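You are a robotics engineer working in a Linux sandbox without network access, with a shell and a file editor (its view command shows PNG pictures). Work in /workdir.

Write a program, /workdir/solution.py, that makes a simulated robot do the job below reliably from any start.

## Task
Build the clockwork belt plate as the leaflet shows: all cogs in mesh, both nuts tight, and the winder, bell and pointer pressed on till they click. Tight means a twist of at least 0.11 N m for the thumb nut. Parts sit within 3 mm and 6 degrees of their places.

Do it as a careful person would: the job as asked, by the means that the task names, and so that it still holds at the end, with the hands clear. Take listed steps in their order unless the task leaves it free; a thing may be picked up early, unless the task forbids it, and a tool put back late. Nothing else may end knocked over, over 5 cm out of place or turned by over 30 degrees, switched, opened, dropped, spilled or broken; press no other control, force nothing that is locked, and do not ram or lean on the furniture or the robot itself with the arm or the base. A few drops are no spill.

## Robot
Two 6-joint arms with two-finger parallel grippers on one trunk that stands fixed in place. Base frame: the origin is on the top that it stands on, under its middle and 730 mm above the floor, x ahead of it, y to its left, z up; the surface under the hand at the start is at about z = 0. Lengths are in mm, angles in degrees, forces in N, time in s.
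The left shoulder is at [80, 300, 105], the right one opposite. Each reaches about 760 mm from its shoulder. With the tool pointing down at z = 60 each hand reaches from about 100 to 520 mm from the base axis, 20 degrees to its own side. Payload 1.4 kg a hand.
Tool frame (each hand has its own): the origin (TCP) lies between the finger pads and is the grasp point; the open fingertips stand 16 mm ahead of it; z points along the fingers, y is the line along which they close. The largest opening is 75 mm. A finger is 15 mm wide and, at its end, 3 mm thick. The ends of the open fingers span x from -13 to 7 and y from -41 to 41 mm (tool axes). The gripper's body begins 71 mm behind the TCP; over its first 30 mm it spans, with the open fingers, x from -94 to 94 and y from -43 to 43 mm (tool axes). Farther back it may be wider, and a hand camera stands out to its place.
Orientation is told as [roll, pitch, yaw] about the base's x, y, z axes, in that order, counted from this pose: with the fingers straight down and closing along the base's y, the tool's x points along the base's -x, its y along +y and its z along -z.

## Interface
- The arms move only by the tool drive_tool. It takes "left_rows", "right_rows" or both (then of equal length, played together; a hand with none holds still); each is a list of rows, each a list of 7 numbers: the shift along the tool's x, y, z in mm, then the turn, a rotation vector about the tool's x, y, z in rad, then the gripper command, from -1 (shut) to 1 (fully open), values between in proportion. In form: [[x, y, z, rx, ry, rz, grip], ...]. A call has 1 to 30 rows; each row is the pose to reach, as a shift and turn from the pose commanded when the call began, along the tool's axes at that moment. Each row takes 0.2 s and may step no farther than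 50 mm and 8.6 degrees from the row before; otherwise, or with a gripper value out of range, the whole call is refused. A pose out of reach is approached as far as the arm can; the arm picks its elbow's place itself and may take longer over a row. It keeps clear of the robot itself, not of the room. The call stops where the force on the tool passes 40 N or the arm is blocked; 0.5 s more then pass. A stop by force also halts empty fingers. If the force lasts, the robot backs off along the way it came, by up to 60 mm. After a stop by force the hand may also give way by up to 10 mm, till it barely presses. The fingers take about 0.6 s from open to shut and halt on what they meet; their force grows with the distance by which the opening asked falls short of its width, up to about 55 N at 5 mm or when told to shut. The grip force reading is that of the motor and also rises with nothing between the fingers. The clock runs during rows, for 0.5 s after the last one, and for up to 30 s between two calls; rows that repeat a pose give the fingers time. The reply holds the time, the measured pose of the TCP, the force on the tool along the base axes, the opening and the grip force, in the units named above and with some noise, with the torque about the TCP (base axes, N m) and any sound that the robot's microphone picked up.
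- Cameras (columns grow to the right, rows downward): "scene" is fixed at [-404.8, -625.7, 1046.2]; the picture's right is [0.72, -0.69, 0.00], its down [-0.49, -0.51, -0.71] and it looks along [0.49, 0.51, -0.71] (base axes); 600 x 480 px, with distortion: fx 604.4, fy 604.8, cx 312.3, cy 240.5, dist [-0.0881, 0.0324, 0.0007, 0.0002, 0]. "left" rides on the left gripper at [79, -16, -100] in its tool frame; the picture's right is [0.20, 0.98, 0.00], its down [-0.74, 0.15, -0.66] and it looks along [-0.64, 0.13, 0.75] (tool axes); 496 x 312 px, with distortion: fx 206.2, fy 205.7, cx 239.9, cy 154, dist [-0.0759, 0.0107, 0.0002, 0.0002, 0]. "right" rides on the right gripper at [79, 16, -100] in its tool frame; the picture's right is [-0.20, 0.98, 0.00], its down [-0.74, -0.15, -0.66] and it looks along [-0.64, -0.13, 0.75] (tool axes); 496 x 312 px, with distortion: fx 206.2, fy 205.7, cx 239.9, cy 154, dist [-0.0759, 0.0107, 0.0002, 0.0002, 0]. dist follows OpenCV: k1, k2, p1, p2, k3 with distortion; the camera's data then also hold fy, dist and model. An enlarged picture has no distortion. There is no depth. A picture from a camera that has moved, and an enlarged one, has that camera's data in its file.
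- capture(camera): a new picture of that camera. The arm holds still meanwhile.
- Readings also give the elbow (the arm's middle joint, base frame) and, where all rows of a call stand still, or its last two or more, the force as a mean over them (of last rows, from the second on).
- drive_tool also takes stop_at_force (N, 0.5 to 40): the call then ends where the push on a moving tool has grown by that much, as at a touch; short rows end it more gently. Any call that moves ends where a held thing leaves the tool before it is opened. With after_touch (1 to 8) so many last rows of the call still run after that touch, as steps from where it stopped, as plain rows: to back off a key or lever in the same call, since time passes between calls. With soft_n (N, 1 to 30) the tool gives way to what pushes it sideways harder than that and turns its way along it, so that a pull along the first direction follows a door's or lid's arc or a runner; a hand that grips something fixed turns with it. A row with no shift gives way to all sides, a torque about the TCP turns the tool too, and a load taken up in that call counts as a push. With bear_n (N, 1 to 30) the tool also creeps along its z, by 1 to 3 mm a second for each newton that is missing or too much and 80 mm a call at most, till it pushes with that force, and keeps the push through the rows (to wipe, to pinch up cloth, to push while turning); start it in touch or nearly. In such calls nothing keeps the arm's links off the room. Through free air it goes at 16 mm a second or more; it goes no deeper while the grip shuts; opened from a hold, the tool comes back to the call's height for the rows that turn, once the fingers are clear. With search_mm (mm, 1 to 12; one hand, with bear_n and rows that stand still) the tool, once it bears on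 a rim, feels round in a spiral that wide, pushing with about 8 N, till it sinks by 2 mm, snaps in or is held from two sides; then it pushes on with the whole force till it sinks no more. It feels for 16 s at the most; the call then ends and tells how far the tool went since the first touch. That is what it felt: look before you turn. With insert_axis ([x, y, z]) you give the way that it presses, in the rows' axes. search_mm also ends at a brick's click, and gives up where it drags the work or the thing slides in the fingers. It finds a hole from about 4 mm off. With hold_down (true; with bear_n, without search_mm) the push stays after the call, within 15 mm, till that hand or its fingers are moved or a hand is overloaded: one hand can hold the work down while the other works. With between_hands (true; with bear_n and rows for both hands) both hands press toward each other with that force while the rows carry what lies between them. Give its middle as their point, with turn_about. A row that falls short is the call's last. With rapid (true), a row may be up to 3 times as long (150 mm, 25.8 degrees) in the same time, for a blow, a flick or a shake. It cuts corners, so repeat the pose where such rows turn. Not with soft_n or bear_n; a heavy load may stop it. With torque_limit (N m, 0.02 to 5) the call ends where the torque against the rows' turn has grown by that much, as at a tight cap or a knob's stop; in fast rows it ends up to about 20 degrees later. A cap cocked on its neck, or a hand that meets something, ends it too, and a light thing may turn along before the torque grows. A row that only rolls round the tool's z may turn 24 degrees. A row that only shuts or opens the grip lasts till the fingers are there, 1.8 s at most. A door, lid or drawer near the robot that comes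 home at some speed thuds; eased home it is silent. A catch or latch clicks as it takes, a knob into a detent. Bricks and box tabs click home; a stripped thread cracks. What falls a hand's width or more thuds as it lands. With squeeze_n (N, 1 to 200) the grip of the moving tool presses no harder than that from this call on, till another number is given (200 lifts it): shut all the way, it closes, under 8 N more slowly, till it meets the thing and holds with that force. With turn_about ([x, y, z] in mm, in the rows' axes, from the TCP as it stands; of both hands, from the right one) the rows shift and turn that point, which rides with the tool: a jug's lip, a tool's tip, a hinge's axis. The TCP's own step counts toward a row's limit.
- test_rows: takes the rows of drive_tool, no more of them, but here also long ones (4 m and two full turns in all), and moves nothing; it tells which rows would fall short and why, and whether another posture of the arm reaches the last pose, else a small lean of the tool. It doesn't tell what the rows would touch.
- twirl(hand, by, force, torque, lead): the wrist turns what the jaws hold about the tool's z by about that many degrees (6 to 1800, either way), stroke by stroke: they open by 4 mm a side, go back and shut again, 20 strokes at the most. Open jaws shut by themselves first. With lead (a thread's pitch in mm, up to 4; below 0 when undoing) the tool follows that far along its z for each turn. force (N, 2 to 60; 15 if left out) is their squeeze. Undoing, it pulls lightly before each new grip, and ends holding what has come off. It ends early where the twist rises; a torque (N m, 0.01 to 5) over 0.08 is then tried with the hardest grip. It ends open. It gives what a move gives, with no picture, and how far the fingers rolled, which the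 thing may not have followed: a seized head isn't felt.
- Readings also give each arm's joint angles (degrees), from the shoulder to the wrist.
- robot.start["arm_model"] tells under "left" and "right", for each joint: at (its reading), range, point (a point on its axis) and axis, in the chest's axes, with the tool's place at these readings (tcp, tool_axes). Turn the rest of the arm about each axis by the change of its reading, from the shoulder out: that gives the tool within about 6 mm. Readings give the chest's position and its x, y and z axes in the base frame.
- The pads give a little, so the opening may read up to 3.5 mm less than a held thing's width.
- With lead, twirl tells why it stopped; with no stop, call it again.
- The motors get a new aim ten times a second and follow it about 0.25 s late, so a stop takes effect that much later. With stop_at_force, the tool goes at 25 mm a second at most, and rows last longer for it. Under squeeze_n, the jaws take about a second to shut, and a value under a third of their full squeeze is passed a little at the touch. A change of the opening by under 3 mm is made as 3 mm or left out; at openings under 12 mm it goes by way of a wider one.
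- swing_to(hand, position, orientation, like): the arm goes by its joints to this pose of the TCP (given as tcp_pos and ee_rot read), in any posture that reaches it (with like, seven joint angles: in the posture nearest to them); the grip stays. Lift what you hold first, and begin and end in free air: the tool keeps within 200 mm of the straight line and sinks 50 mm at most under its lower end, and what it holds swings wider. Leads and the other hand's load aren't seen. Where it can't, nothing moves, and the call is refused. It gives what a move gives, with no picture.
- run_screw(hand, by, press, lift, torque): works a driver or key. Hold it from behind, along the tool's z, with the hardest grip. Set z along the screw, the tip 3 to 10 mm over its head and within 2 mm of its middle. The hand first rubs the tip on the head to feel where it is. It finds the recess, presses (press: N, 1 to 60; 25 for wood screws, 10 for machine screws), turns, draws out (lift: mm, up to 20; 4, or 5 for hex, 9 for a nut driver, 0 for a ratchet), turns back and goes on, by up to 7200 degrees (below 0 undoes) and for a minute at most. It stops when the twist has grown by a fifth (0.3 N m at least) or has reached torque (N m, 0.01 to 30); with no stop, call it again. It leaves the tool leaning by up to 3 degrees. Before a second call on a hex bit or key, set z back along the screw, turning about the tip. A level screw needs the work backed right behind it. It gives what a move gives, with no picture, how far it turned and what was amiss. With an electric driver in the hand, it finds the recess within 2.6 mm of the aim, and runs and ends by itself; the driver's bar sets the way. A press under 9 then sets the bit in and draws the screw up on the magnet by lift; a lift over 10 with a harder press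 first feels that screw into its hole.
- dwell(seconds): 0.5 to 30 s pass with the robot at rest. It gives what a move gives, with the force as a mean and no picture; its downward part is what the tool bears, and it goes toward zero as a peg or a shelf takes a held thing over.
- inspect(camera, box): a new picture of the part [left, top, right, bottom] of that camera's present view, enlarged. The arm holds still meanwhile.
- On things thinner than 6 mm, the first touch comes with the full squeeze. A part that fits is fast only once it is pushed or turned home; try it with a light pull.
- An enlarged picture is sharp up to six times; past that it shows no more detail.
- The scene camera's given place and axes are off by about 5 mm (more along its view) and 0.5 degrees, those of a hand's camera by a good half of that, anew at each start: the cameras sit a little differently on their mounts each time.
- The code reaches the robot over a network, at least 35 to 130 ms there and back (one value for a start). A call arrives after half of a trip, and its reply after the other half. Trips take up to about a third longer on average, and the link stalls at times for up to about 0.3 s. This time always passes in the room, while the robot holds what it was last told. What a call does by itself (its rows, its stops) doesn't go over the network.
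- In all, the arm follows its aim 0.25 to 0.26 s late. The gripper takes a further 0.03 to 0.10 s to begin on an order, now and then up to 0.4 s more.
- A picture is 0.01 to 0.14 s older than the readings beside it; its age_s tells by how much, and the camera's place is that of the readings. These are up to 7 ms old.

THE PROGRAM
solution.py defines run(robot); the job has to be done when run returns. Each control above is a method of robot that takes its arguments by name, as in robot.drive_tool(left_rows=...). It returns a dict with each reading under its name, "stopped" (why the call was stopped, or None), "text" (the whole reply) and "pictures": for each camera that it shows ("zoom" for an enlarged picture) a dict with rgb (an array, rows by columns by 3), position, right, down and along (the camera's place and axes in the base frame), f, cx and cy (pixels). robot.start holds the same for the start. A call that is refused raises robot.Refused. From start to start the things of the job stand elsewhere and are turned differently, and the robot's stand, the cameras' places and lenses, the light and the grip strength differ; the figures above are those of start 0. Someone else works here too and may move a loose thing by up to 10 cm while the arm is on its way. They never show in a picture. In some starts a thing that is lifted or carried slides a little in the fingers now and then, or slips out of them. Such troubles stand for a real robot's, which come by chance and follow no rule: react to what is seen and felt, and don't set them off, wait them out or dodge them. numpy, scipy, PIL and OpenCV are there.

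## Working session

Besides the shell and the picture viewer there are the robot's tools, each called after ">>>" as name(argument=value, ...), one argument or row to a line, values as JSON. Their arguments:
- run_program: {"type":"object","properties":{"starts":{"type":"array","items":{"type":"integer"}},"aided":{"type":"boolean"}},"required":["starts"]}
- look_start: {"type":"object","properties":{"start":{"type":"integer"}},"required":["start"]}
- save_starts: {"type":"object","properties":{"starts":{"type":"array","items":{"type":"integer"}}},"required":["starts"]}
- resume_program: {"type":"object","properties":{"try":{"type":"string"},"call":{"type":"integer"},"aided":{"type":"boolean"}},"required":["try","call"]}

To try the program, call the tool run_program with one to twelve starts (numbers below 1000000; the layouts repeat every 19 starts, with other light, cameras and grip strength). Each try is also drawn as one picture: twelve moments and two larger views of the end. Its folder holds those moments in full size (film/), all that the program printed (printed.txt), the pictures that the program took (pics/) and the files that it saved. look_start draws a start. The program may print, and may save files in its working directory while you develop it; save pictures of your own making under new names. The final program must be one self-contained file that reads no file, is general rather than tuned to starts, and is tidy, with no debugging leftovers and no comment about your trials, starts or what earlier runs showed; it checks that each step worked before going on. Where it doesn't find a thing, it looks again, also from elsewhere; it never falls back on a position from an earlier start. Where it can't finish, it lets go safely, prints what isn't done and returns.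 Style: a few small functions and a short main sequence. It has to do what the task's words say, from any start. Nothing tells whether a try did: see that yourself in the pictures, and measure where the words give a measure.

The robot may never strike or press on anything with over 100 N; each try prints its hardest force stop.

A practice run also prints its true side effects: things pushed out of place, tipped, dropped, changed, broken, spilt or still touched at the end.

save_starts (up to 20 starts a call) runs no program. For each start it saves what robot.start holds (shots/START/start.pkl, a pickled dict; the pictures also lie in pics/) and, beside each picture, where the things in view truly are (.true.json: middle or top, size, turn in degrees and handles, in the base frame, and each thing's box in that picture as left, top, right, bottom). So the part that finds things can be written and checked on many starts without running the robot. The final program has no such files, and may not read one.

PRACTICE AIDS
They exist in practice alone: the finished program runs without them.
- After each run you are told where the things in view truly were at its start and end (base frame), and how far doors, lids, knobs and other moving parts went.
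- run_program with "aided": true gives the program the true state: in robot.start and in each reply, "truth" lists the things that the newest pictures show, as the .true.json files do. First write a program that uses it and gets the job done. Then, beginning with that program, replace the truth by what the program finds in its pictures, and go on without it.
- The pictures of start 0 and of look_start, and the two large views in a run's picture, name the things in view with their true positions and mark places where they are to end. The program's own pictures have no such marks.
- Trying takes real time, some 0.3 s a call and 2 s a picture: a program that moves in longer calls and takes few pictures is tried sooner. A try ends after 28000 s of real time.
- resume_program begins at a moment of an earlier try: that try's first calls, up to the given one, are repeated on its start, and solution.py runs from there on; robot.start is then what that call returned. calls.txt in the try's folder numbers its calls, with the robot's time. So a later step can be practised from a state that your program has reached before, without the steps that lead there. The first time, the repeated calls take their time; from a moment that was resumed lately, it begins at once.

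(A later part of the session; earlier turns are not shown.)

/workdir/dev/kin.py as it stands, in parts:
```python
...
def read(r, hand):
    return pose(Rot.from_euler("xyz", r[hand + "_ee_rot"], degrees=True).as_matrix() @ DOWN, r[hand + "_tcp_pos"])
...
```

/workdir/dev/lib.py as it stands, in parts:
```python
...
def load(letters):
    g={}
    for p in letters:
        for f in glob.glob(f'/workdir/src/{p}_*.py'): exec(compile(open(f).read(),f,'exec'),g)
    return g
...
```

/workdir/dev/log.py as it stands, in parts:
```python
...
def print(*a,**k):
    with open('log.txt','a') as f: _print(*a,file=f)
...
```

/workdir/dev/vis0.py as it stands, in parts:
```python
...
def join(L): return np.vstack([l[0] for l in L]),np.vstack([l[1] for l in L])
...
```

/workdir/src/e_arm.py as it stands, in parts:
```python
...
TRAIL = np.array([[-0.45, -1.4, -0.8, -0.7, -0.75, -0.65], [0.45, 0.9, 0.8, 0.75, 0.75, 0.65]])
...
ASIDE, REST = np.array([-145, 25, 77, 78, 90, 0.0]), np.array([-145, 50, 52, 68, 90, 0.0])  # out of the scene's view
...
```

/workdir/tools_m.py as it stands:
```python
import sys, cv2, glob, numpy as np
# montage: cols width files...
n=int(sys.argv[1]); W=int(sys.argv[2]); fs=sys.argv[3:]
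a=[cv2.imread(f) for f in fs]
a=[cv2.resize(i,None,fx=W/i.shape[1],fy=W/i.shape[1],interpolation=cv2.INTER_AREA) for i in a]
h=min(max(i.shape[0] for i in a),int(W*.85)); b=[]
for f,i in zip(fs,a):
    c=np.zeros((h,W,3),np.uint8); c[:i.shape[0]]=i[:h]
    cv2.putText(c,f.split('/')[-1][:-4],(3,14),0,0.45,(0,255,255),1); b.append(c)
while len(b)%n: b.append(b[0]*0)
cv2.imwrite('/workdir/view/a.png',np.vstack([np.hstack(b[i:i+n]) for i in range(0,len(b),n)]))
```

View /workdir/view/a.png

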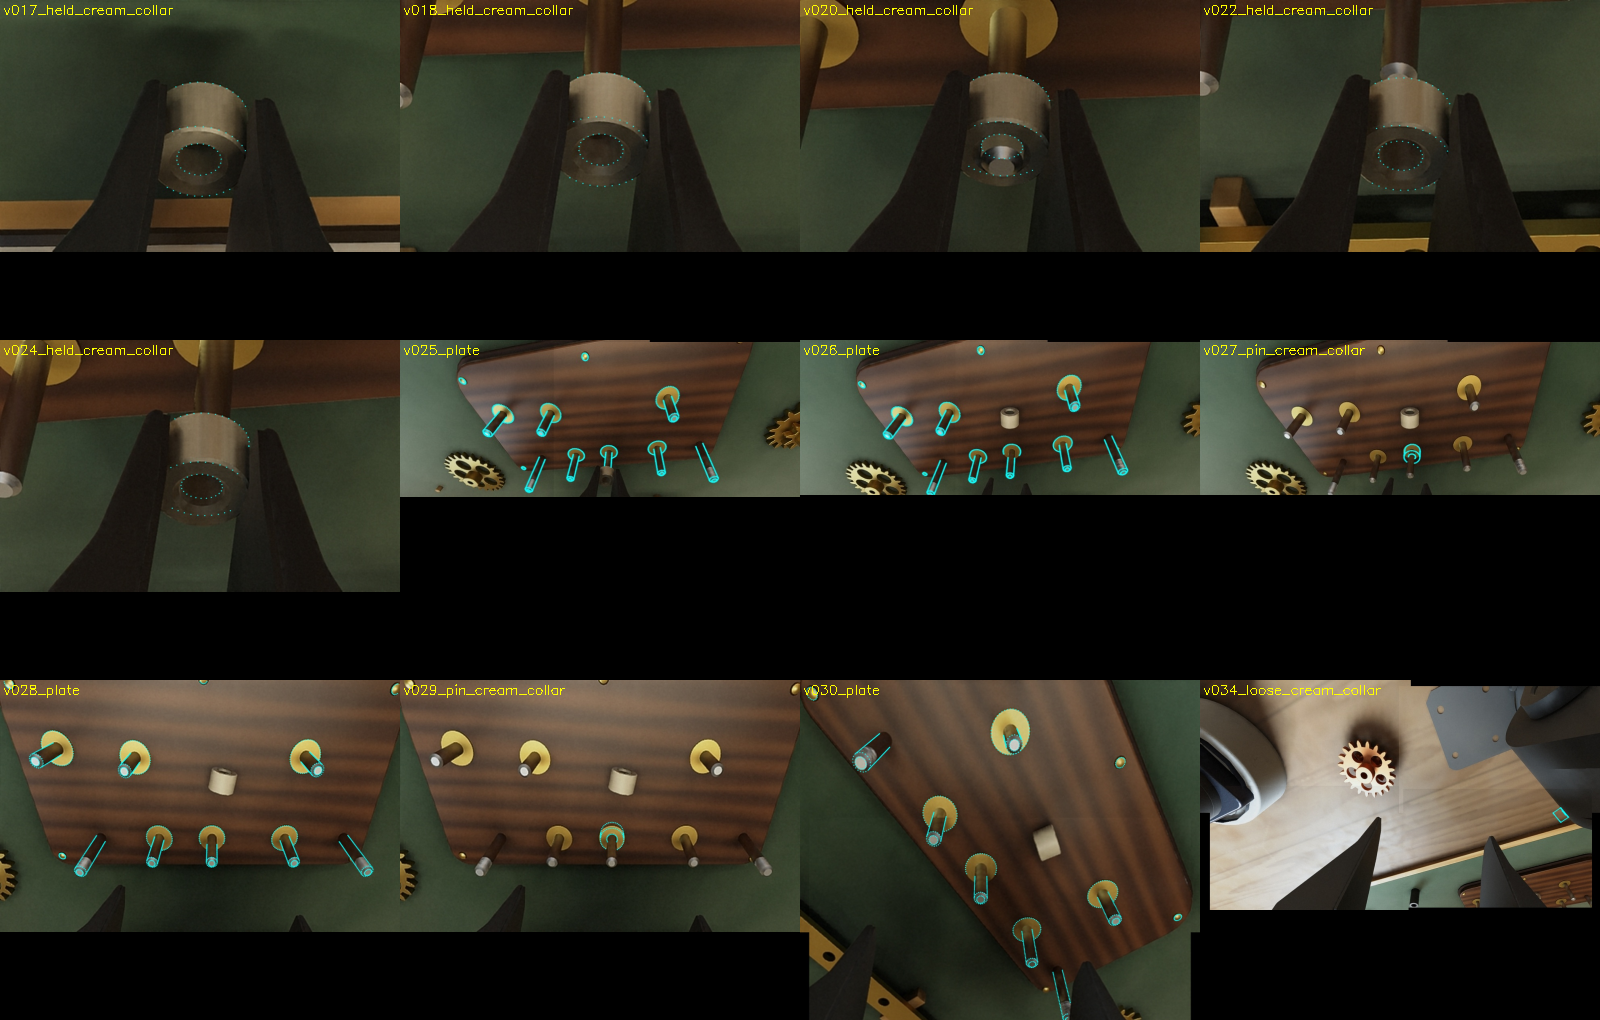

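```bash
cd /workdir && awk '/== step 10 /{f=1} f' runs/037_start128/log.txt | cut -c1-170 | grep -v "scene \|gap" | head -100
```

```text
== step 10 thumb nut: call 378, 1458 s, sim 608
thumb nut [425.54 409.36   9.01] left 0.36321098749266406
    v098_loose_thumb_nut 0.91 (array([424.13, 412.36,   8.37]), 1.4)
  loose [424.2  412.43   8.17] -0.826310852767218
    v099_held_thumb_nut 0.83 [ 0.22  0.58  0.37  2.24  0.8  -0.5 ]
    v100_held_thumb_nut 0.82 [-0.07 -0.01 -0.07 -0.54  0.04  1.58]
    v101_plate 0.64 [308.23 105.85  -1.4    0.56  -0.36   0.4 ] 399
  depth 6.4766906937290685 6.172756478005184 [-0.3   0.09]
    v102_held_thumb_nut 0.83 [-0.04 -0.08 -0.07 -0.13 -0.27  0.57]
    v103_plate 0.60 [308.   106.19  -1.05   0.37   0.37   0.8 ] 322
  entry 5.056506397998702 5.923464142248662 0.327631742744588 0.44688525241155574
  stroke -79.46126248909027 -111.16796964897222 1927.8690552468513 0.03
    v104_plate 0.85 [304.79 104.77  -1.82   0.33   0.1   -0.54] 359
  stroke 106.95818344655935 -101.0771504984327 1719.8337213018592 0.07
    v105_plate 0.82 [304.67 104.96  -1.89   0.39   0.14  -0.56] 366
  stroke 106.7452783496685 -101.57696352194368 1511.5114794302472 0.07
    v106_plate 0.83 [304.31 104.86  -2.13   0.46   0.09  -0.67] 367
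  stroke 106.91591734788678 -100.67195113526184 1303.9236109470985 0.05
    v107_plate 0.83 [304.52 104.81  -1.86   0.4    0.09  -0.53] 358
  stroke 107.10442526275932 -100.7680438407285 1096.0511418436106 0.08
    v108_plate 0.82 [303.43 104.44  -1.66   0.27   0.43  -0.27] 366
  stroke 106.82380209704405 -100.98286853961405 888.2444712069525 0.01
    v109_plate 0.82 [303.31 104.48  -2.01   0.33   0.41  -0.36] 364
  stroke 106.96715322756799 -101.13249705720735 680.1448209221771 0.04
    v110_plate 0.82 [303.35 104.3   -1.76   0.32   0.4   -0.31] 365
  stroke 106.78656191302511 -100.48633862883182 472.8719203803202 0.05
    v111_plate 0.82 [302.1  104.59  -2.35   0.21   0.39  -0.14] 367
    ! 481 drive_tool stopped in row 5 (left hand): the torque grew by the amount asked; the commanded pose is now the measured one []
  twist 0.08 [ 0.35  0.6  -0.39  1.23 -0.31 -1.  ] 71.13850981629659
    ! 486 drive_tool stopped in row 13 (left hand): the torque grew by the amount asked; the commanded pose is now the measured one []
  twist 0.23 [ 0.51 -0.96  0.07  0.61  0.71 -1.91] -61.20559019358969
  twist 0.29 [ 0.41 -1.    0.22  0.5   0.87 -2.52] -64.35745627960559
  twist 0.3 [ 0.33 -1.21  0.53  0.2   0.92 -2.69] -67.98071380690438
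  stroke 107.23772492698043 -67.98071380690438 297.6534816464354 0.3
    v112_plate 0.02 [295.91 102.87   3.38  -0.02   0.09   0.07] 328
    v113_regain 0.06 [293.94 112.22  12.97   3.61   2.88  -7.24]
    v114_plate 0.01 [299.37 113.26  -3.95  -0.     0.05   0.03] 942
    v115_regain 0.10 [342.47 141.06  32.02   8.83  -3.38   1.71]
    v116_plate 0.02 [302.26 113.16  -0.72   0.03  -0.11  -0.13] 421
    v117_regain 0.06 [305.37 167.98   1.18   1.12   3.47   1.27]
    v118_plate 0.00 [300.13 101.51   3.7    0.02   0.04  -0.28] 593
    v119_regain 0.01 [262.93  76.19  -7.88  -1.35   1.19  -6.62]
== step 11 thumb nut: call 503, 2152 s, sim 819
    v120_plate 0.03 [306.35 106.83   5.05  -0.    -0.     1.34] 1142
    v121_plate 0.19 [298.96 227.75  -0.05  -0.02  -0.01  29.06] 1179
thumb nut [ 209.79 -183.65    8.83] right 9.78167992110379
    v122_loose_thumb_nut 0.90 (array([ 204.96, -185.12,    8.2 ]), 0.8)
  loose [ 205.08 -185.07    7.99] -1.0075229898920206
    v123_held_thumb_nut 0.75 [ 1.27  0.67 -0.51 -0.49  0.03 -1.71]
    v124_held_thumb_nut 0.85 [-0.52  0.88 -3.56 -0.34 -0.04 -0.8 ]
    v125_plate 0.01 [296.89  98.69   0.72   0.     0.03  -0.1 ] 509
    v126_regain 0.06 [322.85  84.84   1.68   0.38  -4.93   8.28]
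Setback: the plate is not seen.
    v127_plate 0.03 [306.44 108.93   6.07   0.    -0.     0.76] 1142
    v128_plate 0.18 [298.97 227.75  -0.05  -0.02  -0.01  29.05] 1179
thumb nut [ 205.79 -184.5     3.61] left inf
Setback: there is no way to bring the thumb nut within reach.
    v129_loose_thumb_nut 0.89 (array([ 207.08, -184.9 ,    8.8 ]), 0.3)
thumb nut [ 207.08 -184.9     8.8 ] right 6.699391478000173
    v130_loose_thumb_nut 0.78 (array([ 204.9 , -186.55,    8.71]), 1.7)
  loose [ 205.18 -186.29    8.34] -0.659878849760295
    v131_loose_thumb_nut 0.84 (array([ 204.71, -186.73,    8.06]), 0.7)
  loose [ 204.55 -186.77    7.99] -1.0106630115480737
    v132_held_thumb_nut 0.78 [ 2.04  0.57 -0.41  0.06  0.23  0.36]
    ! 565 drive_tool stopped in row 5 (right hand): the held thing left the tool; the commanded pose is now the measured one []
Setback: the right arm stopped: stopped in row 5 (right hand): the held thing left the tool; the commanded pose is now the measured one.
    v133_loose_thumb_nut 0.91 (array([ 217.89, -178.18,    8.18]), 0.5)
thumb nut [ 217.89 -178.18    8.18] right 9.994500219446763
    v134_loose_thumb_nut 0.90 (array([ 216.34, -180.4 ,    8.06]), 0.6)
  loose [ 217.27 -180.03    8.38] -0.6225649937613333
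    v135_loose_thumb_nut 0.81 (array([ 216.59, -180.83,    8.98]), 1.2)
  loose [ 216.65 -180.74    8.88] -0.11841180685565433
    v136_held_thumb_nut 0.73 [ 1.04  1.46 -1.02 -0.81 -0.08 -0.09]
    v137_held_thumb_nut 0.82 [ 0.11 -0.12 -0.12  0.53  0.11  0.04]
    v138_plate 0.00 [309.39  99.97   0.6    0.01  -0.    -0.13] 548
    v139_regain 0.05 [312.06  66.32   0.72   0.77   4.8   10.93]
Setback: the plate is not seen.
    v140_plate 0.03 [306.72 108.74   6.07   0.     0.     0.92] 1141
    v141_plate 0.19 [298.99 227.67  -0.04  -0.02  -0.01  29.08] 1179
thumb nut [ 218.86 -179.56    7.44] right 14.378908184693355
    v142_loose_thumb_nut 0.89 (array([ 214.75, -179.75,    7.88]), 1.3)
  loose [ 214.76 -179.7     7.98] -1.0212243660531515
    v143_held_thumb_nut 0.78 [ 1.04  0.18 -0.12 -0.72  0.41 -0.09]
    v144_held_thumb_nut 0.82 [ 0.02 -0.03 -0.12  0.1  -0.    0.01]
    v145_plate -0.01 [309.05  98.68  -0.07   0.01  -0.02   0.  ] 544
    v146_regain 0.04 [297.93  76.1   -5.12  -1.99  -0.73  -4.61]
Setback: the plate is not seen.
    v147_plate 0.03 [306.31 107.27   4.55  -0.    -0.     1.17] 1142
    v148_plate 0.19 [298.92 227.76  -0.04  -0.03  -0.01  29.02] 1179
thumb nut [ 216.4  -179.11    7.33] right 13.522612548557504
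    v149_loose_thumb_nut 0.89 (array([ 213.3 , -180.52,    7.62]), 0.7)
  loose [ 213.22 -180.68    7.65] -1.350785033962791
    v150_held_thumb_nut 0.78 [ 0.68  0.28  0.19  0.21  0.68 -0.58]
    v151_held_thumb_nut 0.80 [-0.36  0.17 -0.47  0.15 -0.21 -0.68]
    v152_plate 0.04 [303.21 109.41   1.81   0.08   0.07   0.38] 835
    v153_regain 0.05 [310.82 120.99  16.59   2.27   2.37  -1.96]
Setback: the plate is not seen.
    v154_plate 0.03 [306.77 109.4    6.08   0.     0.     1.47] 1142
    v155_plate 0.19 [298.98 227.68  -0.04  -0.02  -0.01  29.05] 1179
thumb nut [ 215.02 -180.6     6.96] right 13.706679720954721
```

```bash
cd /workdir && awk '/== step 12 /{f=1} /== step 13 /{f=0} f' runs/037_start115/log.txt | cut -c1-170 | grep -v "scene \|gap" | head -90
```

```text
== step 12 butterfly winder: call 884, 3679 s, sim 1347
butterfly winder [ 466.68 -164.58   17.66] left inf
    v177_loose_butterfly_winder 0.81 (array([ 461.41, -168.35,   12.52]), 102.9)
  loose [ 461.41 -168.35   12.52] -5.836433637793677
    v178_held_butterfly_winder 0.73 [ 2.73  1.09 -1.   -0.24 -2.21  2.12]
butterfly winder [ 275.33 -166.82   17.4 ] left 22.48266868060929
    v179_loose_butterfly_winder 0.82 (array([ 276.59, -167.38,   18.86]), 102.4)
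  loose [ 276.59 -167.38   18.86] 0.8426686516161812
    v180_held_butterfly_winder 0.89 [-0.23 -2.65  0.4   1.   -0.58  0.69]
    ! 912 drive_tool stopped in row 4 (left hand): the held thing left the tool; the commanded pose is now the measured one []
Setback: the left arm stopped: stopped in row 4 (left hand): the held thing left the tool; the commanded pose is now the measured one.
    v181_loose_butterfly_winder 0.62 (array([ 198.72, -131.92,    0.01]), 1.0)
butterfly winder [ 198.72 -131.92    0.01] right 6.625786898369645
    v182_loose_butterfly_winder 0.29 (array([ 169.66, -121.03,   26.25]), 134.4)
Setback: the butterfly winder is not where it was.
    v183_loose_butterfly_winder 0.62 (array([202.83, -18.73,   0.02]), 1.0)
butterfly winder [202.83 -18.73   0.02] left 11.068245569025798
    v184_loose_butterfly_winder 0.17 (array([182.8 , -18.61,  22.42]), 129.0)
Setback: the butterfly winder is not where it was.
    v185_loose_butterfly_winder 0.64 (array([202.98, -26.02,   0.01]), 1.1)
butterfly winder [202.98 -26.02   0.01] left 10.056095659724857
    v186_loose_butterfly_winder 0.17 (array([180.89,  -1.37,  28.94]), 129.6)
Setback: the butterfly winder is not where it was.
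    v187_loose_butterfly_winder 0.61 (array([199.64, -82.83,   0.07]), 1.8)
butterfly winder [199.64 -82.83   0.07] right 11.22021170737181
    v188_loose_butterfly_winder 0.35 (array([173.47, -80.36,  21.45]), 130.8)
Setback: the butterfly winder is not where it was.
    v189_loose_butterfly_winder 0.63 (array([ 199.53, -141.73,   -0.05]), 3.1)
butterfly winder [ 199.53 -141.73   -0.05] right 9.295749578172737
    v190_loose_butterfly_winder 0.30 (array([ 175.46, -153.97,   18.73]), 133.0)
Setback: the butterfly winder is not where it was.
    v191_loose_butterfly_winder 0.61 (array([ 199.34, -140.28,   -0.05]), 2.0)
    v192_loose_butterfly_winder 0.62 (array([199.28, -97.14,  -0.02]), 1.3)
butterfly winder [199.28 -97.14  -0.02] right 8.705075165520425
    v193_loose_butterfly_winder 0.31 (array([ 173.25, -111.78,   25.94]), 131.2)
Setback: the butterfly winder is not where it was.
    v194_loose_butterfly_winder 0.62 (array([202.82, -37.04,   0.03]), 0.8)
butterfly winder [202.82 -37.04   0.03] right 9.484207373029058
    v195_loose_butterfly_winder 0.28 (array([176.84, -27.4 ,  22.24]), 130.9)
Setback: the butterfly winder is not where it was.
    v196_loose_butterfly_winder 0.62 (array([ 199.28, -141.52,   -0.07]), 1.9)
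    v197_loose_butterfly_winder 0.62 (array([199.13, -97.79,   0.02]), 2.0)
butterfly winder [199.13 -97.79   0.02] right 8.439109747818703
    v198_loose_butterfly_winder 0.33 (array([ 172.21, -113.06,   24.48]), 133.7)
Setback: the butterfly winder is not where it was.
    v199_loose_butterfly_winder 0.62 (array([ 199.46, -140.94,   -0.06]), 1.0)
    v200_loose_butterfly_winder 0.62 (array([ 199.53, -100.81,    9.02]), 1.9)
    v201_loose_butterfly_winder 0.59 (array([199.8 , -16.03,  -0.01]), 0.3)
    v202_loose_butterfly_winder 0.57 (array([ 212.23, -164.91,    8.98]), 3.9)
butterfly winder [ 212.23 -164.91    8.98] right 9.6833558397795
    v203_loose_butterfly_winder 0.36 (array([ 201.06, -151.16,   17.62]), 123.4)
Setback: the butterfly winder is not where it was.
    v204_loose_butterfly_winder 0.62 (array([ 199.09, -139.36,   -0.05]), 1.5)
    v205_loose_butterfly_winder 0.62 (array([199.  , -93.59,   0.02]), 1.3)
    v206_loose_butterfly_winder 0.60 (array([198.9 , -26.78,   0.02]), 0.2)
    v207_loose_butterfly_winder 0.58 (array([ 275.74, -158.98,    8.48]), 0.9)
butterfly winder [ 275.74 -158.98    8.48] right 12.917921486678695
    v208_loose_butterfly_winder 0.78 (array([ 276.08, -158.4 ,    6.44]), 0.7)
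  loose [ 276.08 -158.4     6.44] -2.557128260396148
    v209_held_butterfly_winder 0.81 [-0.08  2.2   0.28 -0.67  0.19  0.37]
    v210_held_butterfly_winder 0.73 [-0.04 -0.04  0.03  0.08  0.05 -0.2 ]
    v211_plate 0.69 [326.29  47.75   1.17   0.1    0.68   5.94] 1034
  depth 7.184351176756678 7.006928021290612 [-0.33  0.43]
    v212_held_butterfly_winder 0.73 [ 0.27  0.2  -0.35 -0.07 -0.41  0.05]
    v213_plate 0.62 [325.85  48.49   1.17   0.2    0.76   5.92] 1011
  entry 7.242509516948505 7.475195866901458 0.2615828869251646 0.4405792327197877
    v214_plate 0.67 [327.81  50.08   1.36   0.34   0.29   5.85] 1008
    v215_pin_butterfly_winder 0.72 [ 0.73  0.38  1.55  0.73  1.12 -0.64]
  check 0.71578646 1.935987589806303 0.15624740293467135 1.3350089475822573 -135.56175382817685
    v216_plate 0.66 [326.45  47.42   0.99   0.09   0.42   5.5 ] 954
    v217_pin_butterfly_winder 0.71 [0.73 0.28 1.56 0.46 0.89 0.22]
  check 0.7114737 1.9412315496827295 0.23155826445466166 0.9966826211999209 -135.33967287741297
  press 8 1.2629300957443022 [-1.65 -0.09] -0.06156103850559809 [-1.2, -2.2, 6.3]
  press 14 0.5160278992665752 [-2.77 -0.62] -0.004457160313634834 [-0.1, -2.1, 13.0]
  press 18 -0.02480288029438782 [-3.07 -1.49] 0.051381848137411534 [0.2, -1.3, 17.2]
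    ! 1063 drive_tool None ['heard: snap']
  press 22 -1.5960604218531529 [-3.42 -2.23] -0.019373339650827853 [-1.6, -1.2, 21.5]
    v218_plate 0.64 [328.65  52.14   1.81   0.34   0.4    5.73] 1067
    v219_pin_butterfly_winder 0.78 [-0.28 -0.25  1.09 -0.05  1.54  0.18]
  check 0.78442717 0.5685909035457726 0.3874912178723068 1.542735713395283 179.84611491546485
```

```bash
cd /workdir && sed -n '470,496p' runs/037_start128/calls.txt | cut -c1-200; for d in runs/037_* runs/032_*; do echo $d $(grep -B0 -E "^  stroke" $d/log.txt | awk '{printf "%d/%s ", $4, $5}' | tr ' ' '\n' | awk -F/ '$2>0.2{printf "%s ",$0}'); done; R=runs/037_start128; python3 tools_m.py 3 530 $R/v102*.jpg $R/v103*.jpg $R/v110*.jpg $R/v111*.jpg $R/v112*.jpg $R/v114*.jpg
```

```text
470 757.7 s drive_tool
471 761.7 s drive_tool
472 762.6 s drive_tool
473 763.8 s drive_tool
474 766.8 s drive_tool
475 767.2 s inspect
476 768.3 s swing_to
477 770.8 s drive_tool
478 773.2 s drive_tool
479 774.8 s drive_tool
480 775.7 s drive_tool
481 777.1 s drive_tool
482 778.0 s swing_to
483 778.8 s drive_tool
484 780.4 s drive_tool
485 781.2 s drive_tool
486 786.7 s drive_tool
487 787.6 s swing_to
488 788.4 s drive_tool
489 789.8 s drive_tool
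490 791.0 s drive_tool
491 792.3 s drive_tool
492 793.1 s drive_tool
493 794.3 s drive_tool
494 795.5 s drive_tool
495 795.9 s inspect
496 796.0 s inspect
runs/037_start112 -109/0.45 -176/0.55
runs/037_start113 351/0.52 -170/0.46
runs/037_start114 44/0.44 -294/0.45
runs/037_start115 300/0.56 -488/0.34
runs/037_start116
runs/037_start117 560/0.33 497/0.53 -196/0.46
runs/037_start118 122/0.37 -264/0.51
runs/037_start119 617/0.52 -21/0.45
runs/037_start120 187/0.49 84/0.54
runs/037_start128 297/0.3
runs/037_start129 19/0.49 -79/0.48
runs/037_start130 92/0.43 58/0.44
runs/032_start100 491/0.53 -214/0.42
runs/032_start101 9/0.6 -42/0.46
runs/032_start102 91/0.46 244/0.45
runs/032_start103 -127/0.44 -302/0.43
runs/032_start104 -151/0.48 -314/0.47
runs/032_start105 -7/0.51 207/0.66
runs/032_start106 240/0.58
runs/032_start107 77/0.34 -609/0.47
runs/032_start108 -168/0.48 -73/0.54
runs/032_start109 -126/0.37 -154/0.46
runs/032_start110 -31/0.47 -75/0.51
runs/032_start111 -27/0.48 -248/0.59
```

View /workdir/view/a.png

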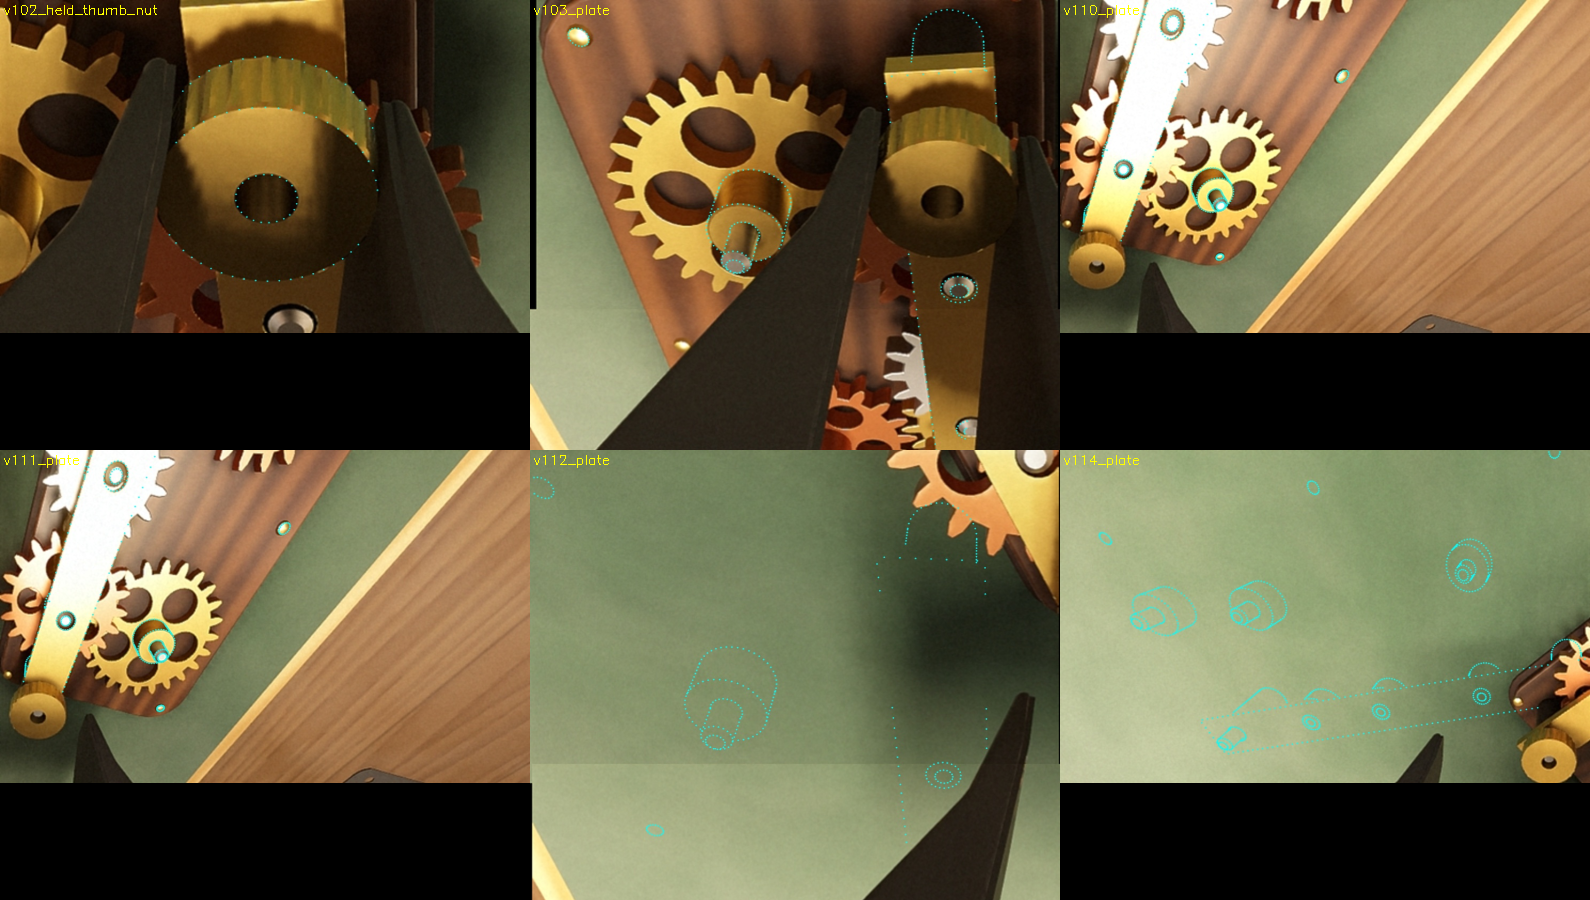

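```bash
cd /workdir && awk '/== step 10 /{f=1} /== step 11 /{f=0} f' runs/037_start128/log.txt | cut -c1-170 | grep -A2 "_plate" | grep -v "^--" | sed -n '7,34p'; python3 - <<'EOF'
import glob,re,numpy as np
G=[]
for f in sorted(glob.glob('/workdir/runs/037_*/log.txt')+glob.glob('/workdir/runs/032_*/log.txt')):
    L=open(f).read().split('\n'); z=[]; p=[]
    for i,l in enumerate(L):
        if l.startswith('  stroke') and '_plate' in L[i+1]:
            j=i+2; g=None
            while L[j].startswith('   gap'): g=L[j]; j+=1
            if g: z.append(float(re.findall(r'-?\d+\.\d*',g)[2])); p.append(float(re.findall(r'-?\d+\.\d*',L[i+1].split('[')[1])[2]))
    if z: print(f.split('/')[-2],'gap z %.1f..%.1f'%(min(z),max(z)),'plate z %.1f..%.1f'%(min(p),max(p)))
EOF
grep errors runs/037_start128/log.txt
```

```text
    v104_plate 0.85 [304.79 104.77  -1.82   0.33   0.1   -0.54] 359
   gap [[ 0.51  0.9  -0.67]] [-0.21  0.52 -0.46  0.39 -0.05 -0.21] [ 13.02   8.46 107.83  67.01  88.62 106.76]
  stroke 106.95818344655935 -101.0771504984327 1719.8337213018592 0.07
    v105_plate 0.82 [304.67 104.96  -1.89   0.39   0.14  -0.56] 366
   gap [[ 0.78  1.17 -2.79]] [-0.15  0.98 -0.56  0.4   0.15 -0.02] [ 13.     8.45 107.84  67.01  88.62 106.73]
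  stroke 106.7452783496685 -101.57696352194368 1511.5114794302472 0.07
    v106_plate 0.83 [304.31 104.86  -2.13   0.46   0.09  -0.67] 367
   gap [[ 0.82 -0.4  -2.78]] [ 0.06  0.76 -0.27 -0.02  0.04  0.08] [ 13.06   8.43 107.89  66.98  88.62 106.68]
  stroke 106.91591734788678 -100.67195113526184 1303.9236109470985 0.05
    v107_plate 0.83 [304.52 104.81  -1.86   0.4    0.09  -0.53] 358
   gap [[-1.9   0.31 -4.78]] [ 0.03  0.68  0.27 -0.06  0.03 -0.11] [ 13.04   8.4  107.88  67.02  88.62 106.72]
   gap [[-1.31  0.32 -3.62]] [0.03 0.55 0.16 0.07 0.02 0.39] [ 13.04   8.4  107.88  67.02  88.62 106.72]
    v108_plate 0.82 [303.43 104.44  -1.66   0.27   0.43  -0.27] 366
   gap [[-0.64 -0.07 -4.38]] [ 0.06  0.54  0.36 -0.43  0.03 -0.06] [ 13.1    8.19 108.16  66.95  88.62 106.85]
   gap [[ 0.05  1.   -2.2 ]] [-0.17  0.56 -0.17  0.17  0.    0.01] [ 13.1    8.19 108.16  66.95  88.62 106.85]
    v109_plate 0.82 [303.31 104.48  -2.01   0.33   0.41  -0.36] 364
   gap [[-0.33  0.14 -3.92]] [ 0.01  0.88 -0.16  0.07  0.05 -0.15] [ 13.11   8.21 108.2   66.89  88.62 106.82]
  stroke 106.96715322756799 -101.13249705720735 680.1448209221771 0.04
    v110_plate 0.82 [303.35 104.3   -1.76   0.32   0.4   -0.31] 365
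   gap [[-1.06 -2.04 -3.24]] [ 0.43  0.79 -0.21  0.2   0.02  0.28] [ 13.14   8.2  108.16  66.94  88.62 106.83]
   gap [[-1.57  0.65 -3.74]] [-0.14  0.53  0.25 -0.04 -0.14 -0.2 ] [ 13.14   8.2  108.16  66.94  88.62 106.83]
    v111_plate 0.82 [302.1  104.59  -2.35   0.21   0.39  -0.14] 367
   gap [[ 1.32  1.73 -2.54]] [-0.36  0.81 -0.38  0.14  0.01 -0.18] [ 13.11   7.88 108.7   66.72  88.62 106.87]
   gap [[-0.15 -0.53 -2.88]] [ 0.01  0.51  0.09 -0.19 -0.17  0.08] [ 13.11   7.88 108.7   66.72  88.62 106.87]
    v112_plate 0.02 [295.91 102.87   3.38  -0.02   0.09   0.07] 328
    v113_regain 0.06 [293.94 112.22  12.97   3.61   2.88  -7.24]
    v114_plate 0.01 [299.37 113.26  -3.95  -0.     0.05   0.03] 942
    v115_regain 0.10 [342.47 141.06  32.02   8.83  -3.38   1.71]
032_start100 gap z -2.6..1.0 plate z -1.4..0.3
032_start101 gap z -2.2..-0.0 plate z -3.1..0.7
032_start102 gap z -1.9..-0.2 plate z -0.8..0.6
032_start103 gap z -2.6..1.9 plate z -1.5..0.1
032_start104 gap z -4.6..-0.2 plate z -1.1..1.8
032_start105 gap z -2.9..1.2 plate z -2.1..0.7
032_start106 gap z -1.8..1.9 plate z -1.6..0.2
032_start107 gap z -1.7..1.2 plate z -1.1..0.5
032_start108 gap z -1.1..1.6 plate z -0.2..2.0
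032_start109 gap z -4.5..13.7 plate z -2.2..0.3
032_start110 gap z -1.7..1.4 plate z -0.3..1.0
032_start111 gap z -2.1..0.6 plate z -1.8..-0.2
037_start112 gap z -3.2..0.2 plate z -1.7..0.6
037_start113 gap z -3.5..0.1 plate z -1.5..1.3
037_start114 gap z -1.9..1.9 plate z -1.5..2.3
037_start115 gap z -2.5..6.6 plate z -2.0..1.9
037_start117 gap z -3.4..-0.2 plate z -2.3..1.0
037_start118 gap z -2.1..0.3 plate z -2.8..0.5
037_start119 gap z -2.6..0.5 plate z -1.0..0.6
037_start120 gap z -2.3..1.1 plate z -2.4..0.2
037_start128 gap z -3.9..-0.7 plate z -2.4..-1.7
037_start129 gap z -3.2..0.0 plate z -2.7..0.9
037_start130 gap z -3.2..-0.2 plate z -3.3..-0.0
    errors left [  0.07  -0.04  -0.31  -2.95   1.38   1.58 -23.77   1.87   0.25  -0.35  -2.54  -6.55  -0.06  -0.02  -0.09] (np.float32(0.9148813), array([  1.98, -18.43, 142.24]))
    errors right [ 0.71 -0.16  0.36  0.68  1.85  0.85 -5.41  6.15 -0.01 -0.81 -1.13 -6.68  0.08  0.06  0.07] (np.float32(0.92990434), array([ -0.01, -20.95, 142.13]))
```

```bash
cd /workdir && cat > /tmp/t.py <<'EOF'
exec(open('/workdir/dev/lib.py').read())
for run in '032','037':
    T=[]
    for f in sorted(glob.glob(f'/workdir/runs/{run}_*/state*.pkl')):
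        if '109' in f: continue
        for a in pickle.load(open(f,'rb'))['arms']:
            if not (abs(a['goal']-REST).max()<5): T.append(a['trails']-TRAIL)
    T=np.array(T)
    for g in 0,1:
      for s in 0,1:
        print(run,'shut' if g else 'open','up' if s else 'dn',*[np.percentile(T[:,g,s],p,axis=0) for p in (1,10,50,90,99)])
import re
for run in '032','037':
    n=0;m=0;S=0
    for f in sorted(glob.glob(f'/workdir/runs/{run}_*/log.txt')):
        L=open(f).read().split('\n')
        stops=0;out=[]
        for l in L:
            if 'torque grew' in l: stops+=1
            if l.startswith('  stroke'): out.append(stops); stops=0
        print(f[-11:-8],''.join(map(str,out)),end=' | ')
    print()
EOF
python3 /tmp/t.py
```

```text
032 open dn [-0.06 -0.19 -0.81 -1.34 -0.06 -1.8 ] [-0.03 -0.07 -0.63 -0.77 -0.05 -0.35] [ 0.05  0.08 -0.31 -0.21  0.06 -0.2 ] [ 0.11  0.35 -0.08  0.05  0.14 -0.1 ] [ 0.11  0.61  0.04  0.23  0.16 -0.08]
032 open up [-0.71 -0.2  -0.52 -0.55 -0.29 -0.37] [-0.2  -0.04 -0.22 -0.07 -0.15 -0.1 ] [-0.05  0.17 -0.01  0.03 -0.04  0.06] [0.06 0.37 0.31 0.13 0.09 0.22] [0.33 0.54 1.06 0.2  0.25 0.46]
032 shut dn [ 0.    0.   -0.21 -0.64  0.   -0.04] [ 0.    0.    0.   -0.25  0.    0.  ] [ 0.    0.    0.   -0.01  0.    0.  ] [0.  0.  0.  0.3 0.  0. ] [0.   0.   0.11 0.9  0.17 0.  ]
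032 shut up [-0.42 -0.43 -0.44  0.69 -0.22 -0.27] [-0.19 -0.07 -0.27  0.9  -0.15 -0.12] [-0.06  0.   -0.04  0.9  -0.03  0.  ] [0.04 0.09 0.17 0.9  0.12 0.1 ] [0.34 0.2  0.97 0.9  0.64 0.19]
037 open dn [-0.02 -0.21 -0.7  -1.04  0.   -0.29] [-0.01 -0.13 -0.7  -0.62  0.01 -0.29] [ 0.05  0.05 -0.44 -0.23  0.04 -0.22] [ 0.11  0.14 -0.15  0.02  0.12 -0.1 ] [0.14 0.15 0.06 0.2  0.14 0.01]
037 open up [-0.2  -0.1  -0.36 -0.25 -0.25 -0.16] [-0.13  0.06 -0.16 -0.03 -0.14 -0.07] [-0.04  0.24  0.01  0.04 -0.02  0.08] [0.04 0.38 0.22 0.14 0.13 0.18] [0.11 0.47 0.41 0.26 0.2  0.25]
037 shut dn [ 0.    0.   -0.15 -0.45  0.    0.  ] [ 0.    0.   -0.04 -0.29  0.    0.  ] [ 0.    0.    0.   -0.01  0.    0.  ] [0.   0.   0.   0.21 0.   0.  ] [0.   0.   0.   0.9  0.13 0.03]
037 shut up [-0.18 -0.16 -0.49  0.69 -0.24 -0.17] [-0.12 -0.02 -0.31  0.69 -0.14 -0.11] [-0.02  0.   -0.05  0.9  -0.02  0.03] [0.04 0.02 0.15 0.9  0.1  0.14] [0.1  0.14 0.35 0.9  0.5  0.22]
100 00000000001000000000001 | 101 00000000000100000000001 | 102 0000000000100000000001 | 103 000000000000100000000001 | 104 00000000000000000000001 | 105 00000000001000000000001 | 106 0000000000100000000000 | 107 00000000000000000000001 | 108 0000000000100000000001 | 109 0000000000000000000000000001 | 110 0000000000100000000001 | 111 00000000000000000000001 | 
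112 00000000001000000000001 | 113 000000000010000000000001 | 114 00000000001000000000001 | 115 00000000001000000000000000000000000 | 116  | 117 0000000001100000000001 | 118 0000000000100000000001 | 119 0000000000100000000001 | 120 0000000000100000000001 | 128 000000002 | 129 0000000000100000000001 | 130 00000000001000000000001 | 
```

```bash
cd /workdir && for d in runs/037_* runs/032_*; do echo ${d: -3} $(grep -E "^  twist|torque grew|== step 1[12] " $d/log.txt | awk '/grew/{printf "| r%s ", $7} /twist/{printf "%s(%d) ", $2, $NF} /== step/{printf " ## "}' | cut -c1-230); done; awk '/== step 11 /{f=1} /== step 12 /{f=0} f' runs/037_start115/log.txt | cut -c1-150 | grep -v "scene \|gap\|_plate" | head -50
```

```text
112 | r18 0.41(-1) 0.45(-4) ## | r14 0.47(-16) 0.55(-13) ##
113 | r9 0.44(0) 0.52(-2) ## | r5 0.32(-71) 0.46(-67) ##
114 | r15 0.39(17) 0.44(14) ## | r15 0.42(17) 0.45(14) ##
115 | r8 0.41(22) 0.56(19) ## 0.27(27) 0.31(24) 0.34(20) ##
116
117 | r17 0.17(-101) 0.23(-104) 0.26(-108) 0.33(-113) | r6 0.42(45) 0.53(42) ## | r15 0.41(15) 0.46(12) ##
118 | r9 0.5(5) 0.37(1) ## | r12 0.48(-32) 0.51(-29) ##
119 | r8 0.39(9) 0.52(6) ## | r22 0.43(-26) 0.45(-29) ##
120 | r13 0.46(-45) 0.49(-49) ## | r18 0.5(7) 0.54(11) ##
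128 | r5 0.08(71) | r13 0.23(-61) 0.29(-64) 0.3(-67) ##
129 | r17 0.38(4) 0.49(1) ## | r18 0.44(11) 0.48(14) ##
130 | r14 0.38(21) 0.43(18) ## | r5 0.35(-72) 0.44(-68) ##
100 | r14 0.47(-54) 0.53(-57) ## | r6 0.36(73) 0.42(69) ##
101 | r16 0.55(-84) 0.6(-87) ## | r28 0.42(75) 0.46(79) ##
102 | r13 0.37(23) 0.26(19) 0.13(15) 0.17(12) 0.27(10) 0.43(7) 0.46(4) ## | r13 0.29(-43) 0.17(-47) 0.16(-51) 0.35(-53) 0.45(-56) ##
103 | r7 0.37(66) 0.44(63) ## | r27 0.36(67) 0.43(70) ##
104 0.48(-103) ## | r14 0.43(20) 0.47(17) ##
105 | r17 0.45(-100) 0.51(-104) ## | r12 0.55(-24) 0.66(-27) ##
106 | r14 0.51(-62) 0.58(-66) ## 0.24(113) 0.28(115) 0.15(116) 0.18(116) 0.14(117) 0.14(117) 0.11(117) 0.06(117)
107 0.27(-103) 0.29(-108) 0.34(-112) ## | r19 0.41(18) 0.47(21) ##
108 | r30 0.48(89) 0.48(93) ## | r19 0.46(10) 0.54(14) ##
109 0.25(-105) 0.34(-108) 0.37(-112) ## | r19 0.38(-6) 0.46(-9) ##
110 | r16 0.39(10) 0.47(6) ## | r19 0.44(16) 0.51(19) ##
111 0.48(-102) ## | r29 0.47(82) 0.59(85) ##
== step 11 thumb nut: call 585, 2368 s, sim 905
thumb nut [ 286.46 -276.9     8.7 ] right 11.870232570582404
    v135_loose_thumb_nut 0.90 (array([ 275.89, -277.37,    5.64]), 1.5)
  loose [ 275.78 -277.36    5.85] -3.147361332756634
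    v136_held_thumb_nut 0.75 [ 1.2  -0.12 -0.88 -0.3   0.96 -1.61]
    v137_held_thumb_nut 0.95 [-0.05  0.03  0.15 -0.06 -0.23 -0.29]
  depth 6.513854621554643 6.126900964700489 [-0.21 -0.01]
    v139_held_thumb_nut 0.94 [-0.05  0.06  0.14 -0.32  0.03 -0.08]
  entry 5.358546100241508 6.006650439329576 0.2714296657127956 0.43434459078632565
    v142_pin_thumb_nut 0.91 [ 0.12 -0.91  4.4  -0.13 -0.51 -0.45]
  check 0.9122135 5.484307956977147 0.3565138177388058 0.5287153719740239 -75.61851778374157
    v144_pin_thumb_nut 0.67 [-0.37 -0.87  6.55 -0.51 -0.56  0.64]
  check 0.67279756 5.324899997243114 0.4815302631662074 0.7547843209346353 -74.97264248357854
    v146_pin_thumb_nut 0.78 [-0.99 -0.65  3.78 -1.49 -0.43 -2.3 ]
  check 0.7776236 5.216430439042921 0.4971545189347422 1.5462285896277348 -77.26672051283356
  stroke -97.85256728987703 -111.31519203715993 1868.165861700516 0.03
Setback: the left arm stopped: row 1 steps farther than a row can; nothing moved.
    v148_pin_thumb_nut 0.90 [ 0.65 -0.65  5.23  1.18 -1.52  2.7 ]
  check 0.89829946 6.095155321888211 0.3010913117892551 1.925512502076356 -74.58336869707398
    v150_pin_thumb_nut 0.80 [-1.01 -0.48  3.86 -1.46 -0.62 -1.49]
  check 0.7964848 5.14988251196122 0.54287563993965 1.5827477103595777 -76.06386499232934
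    v152_pin_thumb_nut 0.55 [-0.01 -1.06  6.7  -0.46 -0.31 -0.24]
  check 0.549407 5.293805819452162 0.618713521084267 0.5495401306370135 -76.29916631339026
  stroke 102.20410455693998 25.562040293267277 1793.7969056645584 0.03
  stroke 110.5949421419687 -100.57752295621356 1582.624440566376 0.02
  stroke 110.64938262333105 -101.1757029814683 1370.7993549615767 0.03
  stroke 110.34050617256392 -100.76319266718154 1159.6956561218312 0.08
  stroke 110.51326558640736 17.689115984349797 1066.8715065197737 0.09
  stroke 110.46929999734682 17.42181464310663 973.8240211655335 0.04
  stroke 110.73938012642648 17.318767829671472 880.4034088687785 0.04
  stroke 111.11424212700928 24.239675661311363 793.5288424030805 -0.01
  stroke 110.90301769807616 17.617309856704015 700.2431345617083 0.03
  stroke 110.8626892111979 17.583115155674705 606.9635605061851 0.05
  stroke 110.9327672247254 24.264841895422464 520.2956351768821 0.0
  stroke 110.77784685186741 24.159340529468015 433.6771288544827 0.04
  stroke 110.70814012457689 24.159238811839653 347.12822754174545 0.02
  stroke 110.77753757078585 30.607219819245575 266.9579097902052 0.05
  stroke 110.79493653146038 30.505919748522043 186.66889300726683 0.02
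  stroke 110.67018034203595 23.465010655247873 99.46372332047875 0.05
  stroke 110.86751892439902 29.953673693078642 18.54987808915837 0.05
  stroke 110.59368232713625 30.019207987333836 -62.02459625064404 0.05
  stroke 111.13569950063753 23.68547510268173 -149.47482064859983 0.06
  stroke 110.94810035210028 30.296090022824654 -230.12683097787544 0.03
  stroke 110.90707723083524 29.875146792603516 -311.15876141610715 0.05
  stroke 110.82194736902754 23.594153235060187 -398.3865555500745 0.02
  twist 0.27 [ 0.43 -0.14  0.45  0.39  0.53 -2.32] 27.369620845266244
  twist 0.31 [ 0.44  0.05  0.16  0.62  0.49 -2.62] 24.00845271967887
  twist 0.34 [ 0.46  0.52 -0.66  1.22  0.53 -2.9 ] 20.63762428943112
  stroke 110.86064671671585 20.63762428943112 -488.6095779773592 0.34
    v176_pin_thumb_nut 0.79 [ 0.19 -0.19  0.05  1.05  0.17  0.5 ]
```

```bash
cd /workdir && python3 - <<'EOF'
import glob,re
mx=[]
for f in sorted(glob.glob('/workdir/runs/037_*/log.txt')+glob.glob('/workdir/runs/032_*/log.txt')):
    out=[];tot=0;chk=None
    for l in open(f):
        if l.startswith('  stroke'):
            a=l.split(); tot+=abs(float(a[1])-float(a[2])); mx.append(float(a[4]))
        if l.startswith('  check'): chk=float(l.split()[2])
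        if l.startswith('== step') and tot: out.append((round(tot),round(chk,1))); tot=0
    print(f.split('/')[-2],out)
import numpy as np
mx=np.array(mx); print(np.sort(mx[mx<0.25])[-12:], np.percentile(mx[mx<.25],[1,50]))
EOF
```

```text
032_start100 [(2120, 0.3), (2238, 0.1)]
032_start101 [(2410, -1.3), (2163, 0.0)]
032_start102 [(2032, 0.6), (2129, -1.6)]
032_start103 [(2444, 0.0), (2266, -0.3)]
032_start104 [(2118, -0.4), (2245, -0.5)]
032_start105 [(2161, -1.0), (2333, 0.3)]
032_start106 [(2158, -0.5), (2181, -0.5)]
032_start107 [(2201, -0.7), (2415, -0.6)]
032_start108 [(2145, -0.4), (2078, -0.3)]
032_start109 [(2201, -0.4), (2346, 0.6)]
032_start110 [(2155, 0.0), (2093, -0.7)]
032_start111 [(2187, -1.0), (2314, -0.4)]
037_start112 [(2086, 0.2), (2209, -0.8)]
037_start113 [(2068, 0.5), (2378, -0.9)]
037_start114 [(2061, 0.0), (2365, 0.2)]
037_start115 [(2064, 0.3), (2373, 0.2)]
037_start116 []
037_start117 [(2042, -1.1), (2133, -0.6)]
037_start118 [(2086, 0.9), (2171, -0.6)]
037_start119 [(2054, 1.7), (2118, 0.5)]
037_start120 [(2155, -0.2), (2089, -0.0)]
037_start128 [(1662, 0.7)]
037_start129 [(2155, 0.4), (2087, -0.4)]
037_start130 [(2072, 0.4), (2174, -0.5)]
[0.08 0.08 0.08 0.08 0.09 0.09 0.09 0.09 0.09 0.1  0.1  0.12] [-0.01  0.04]
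```

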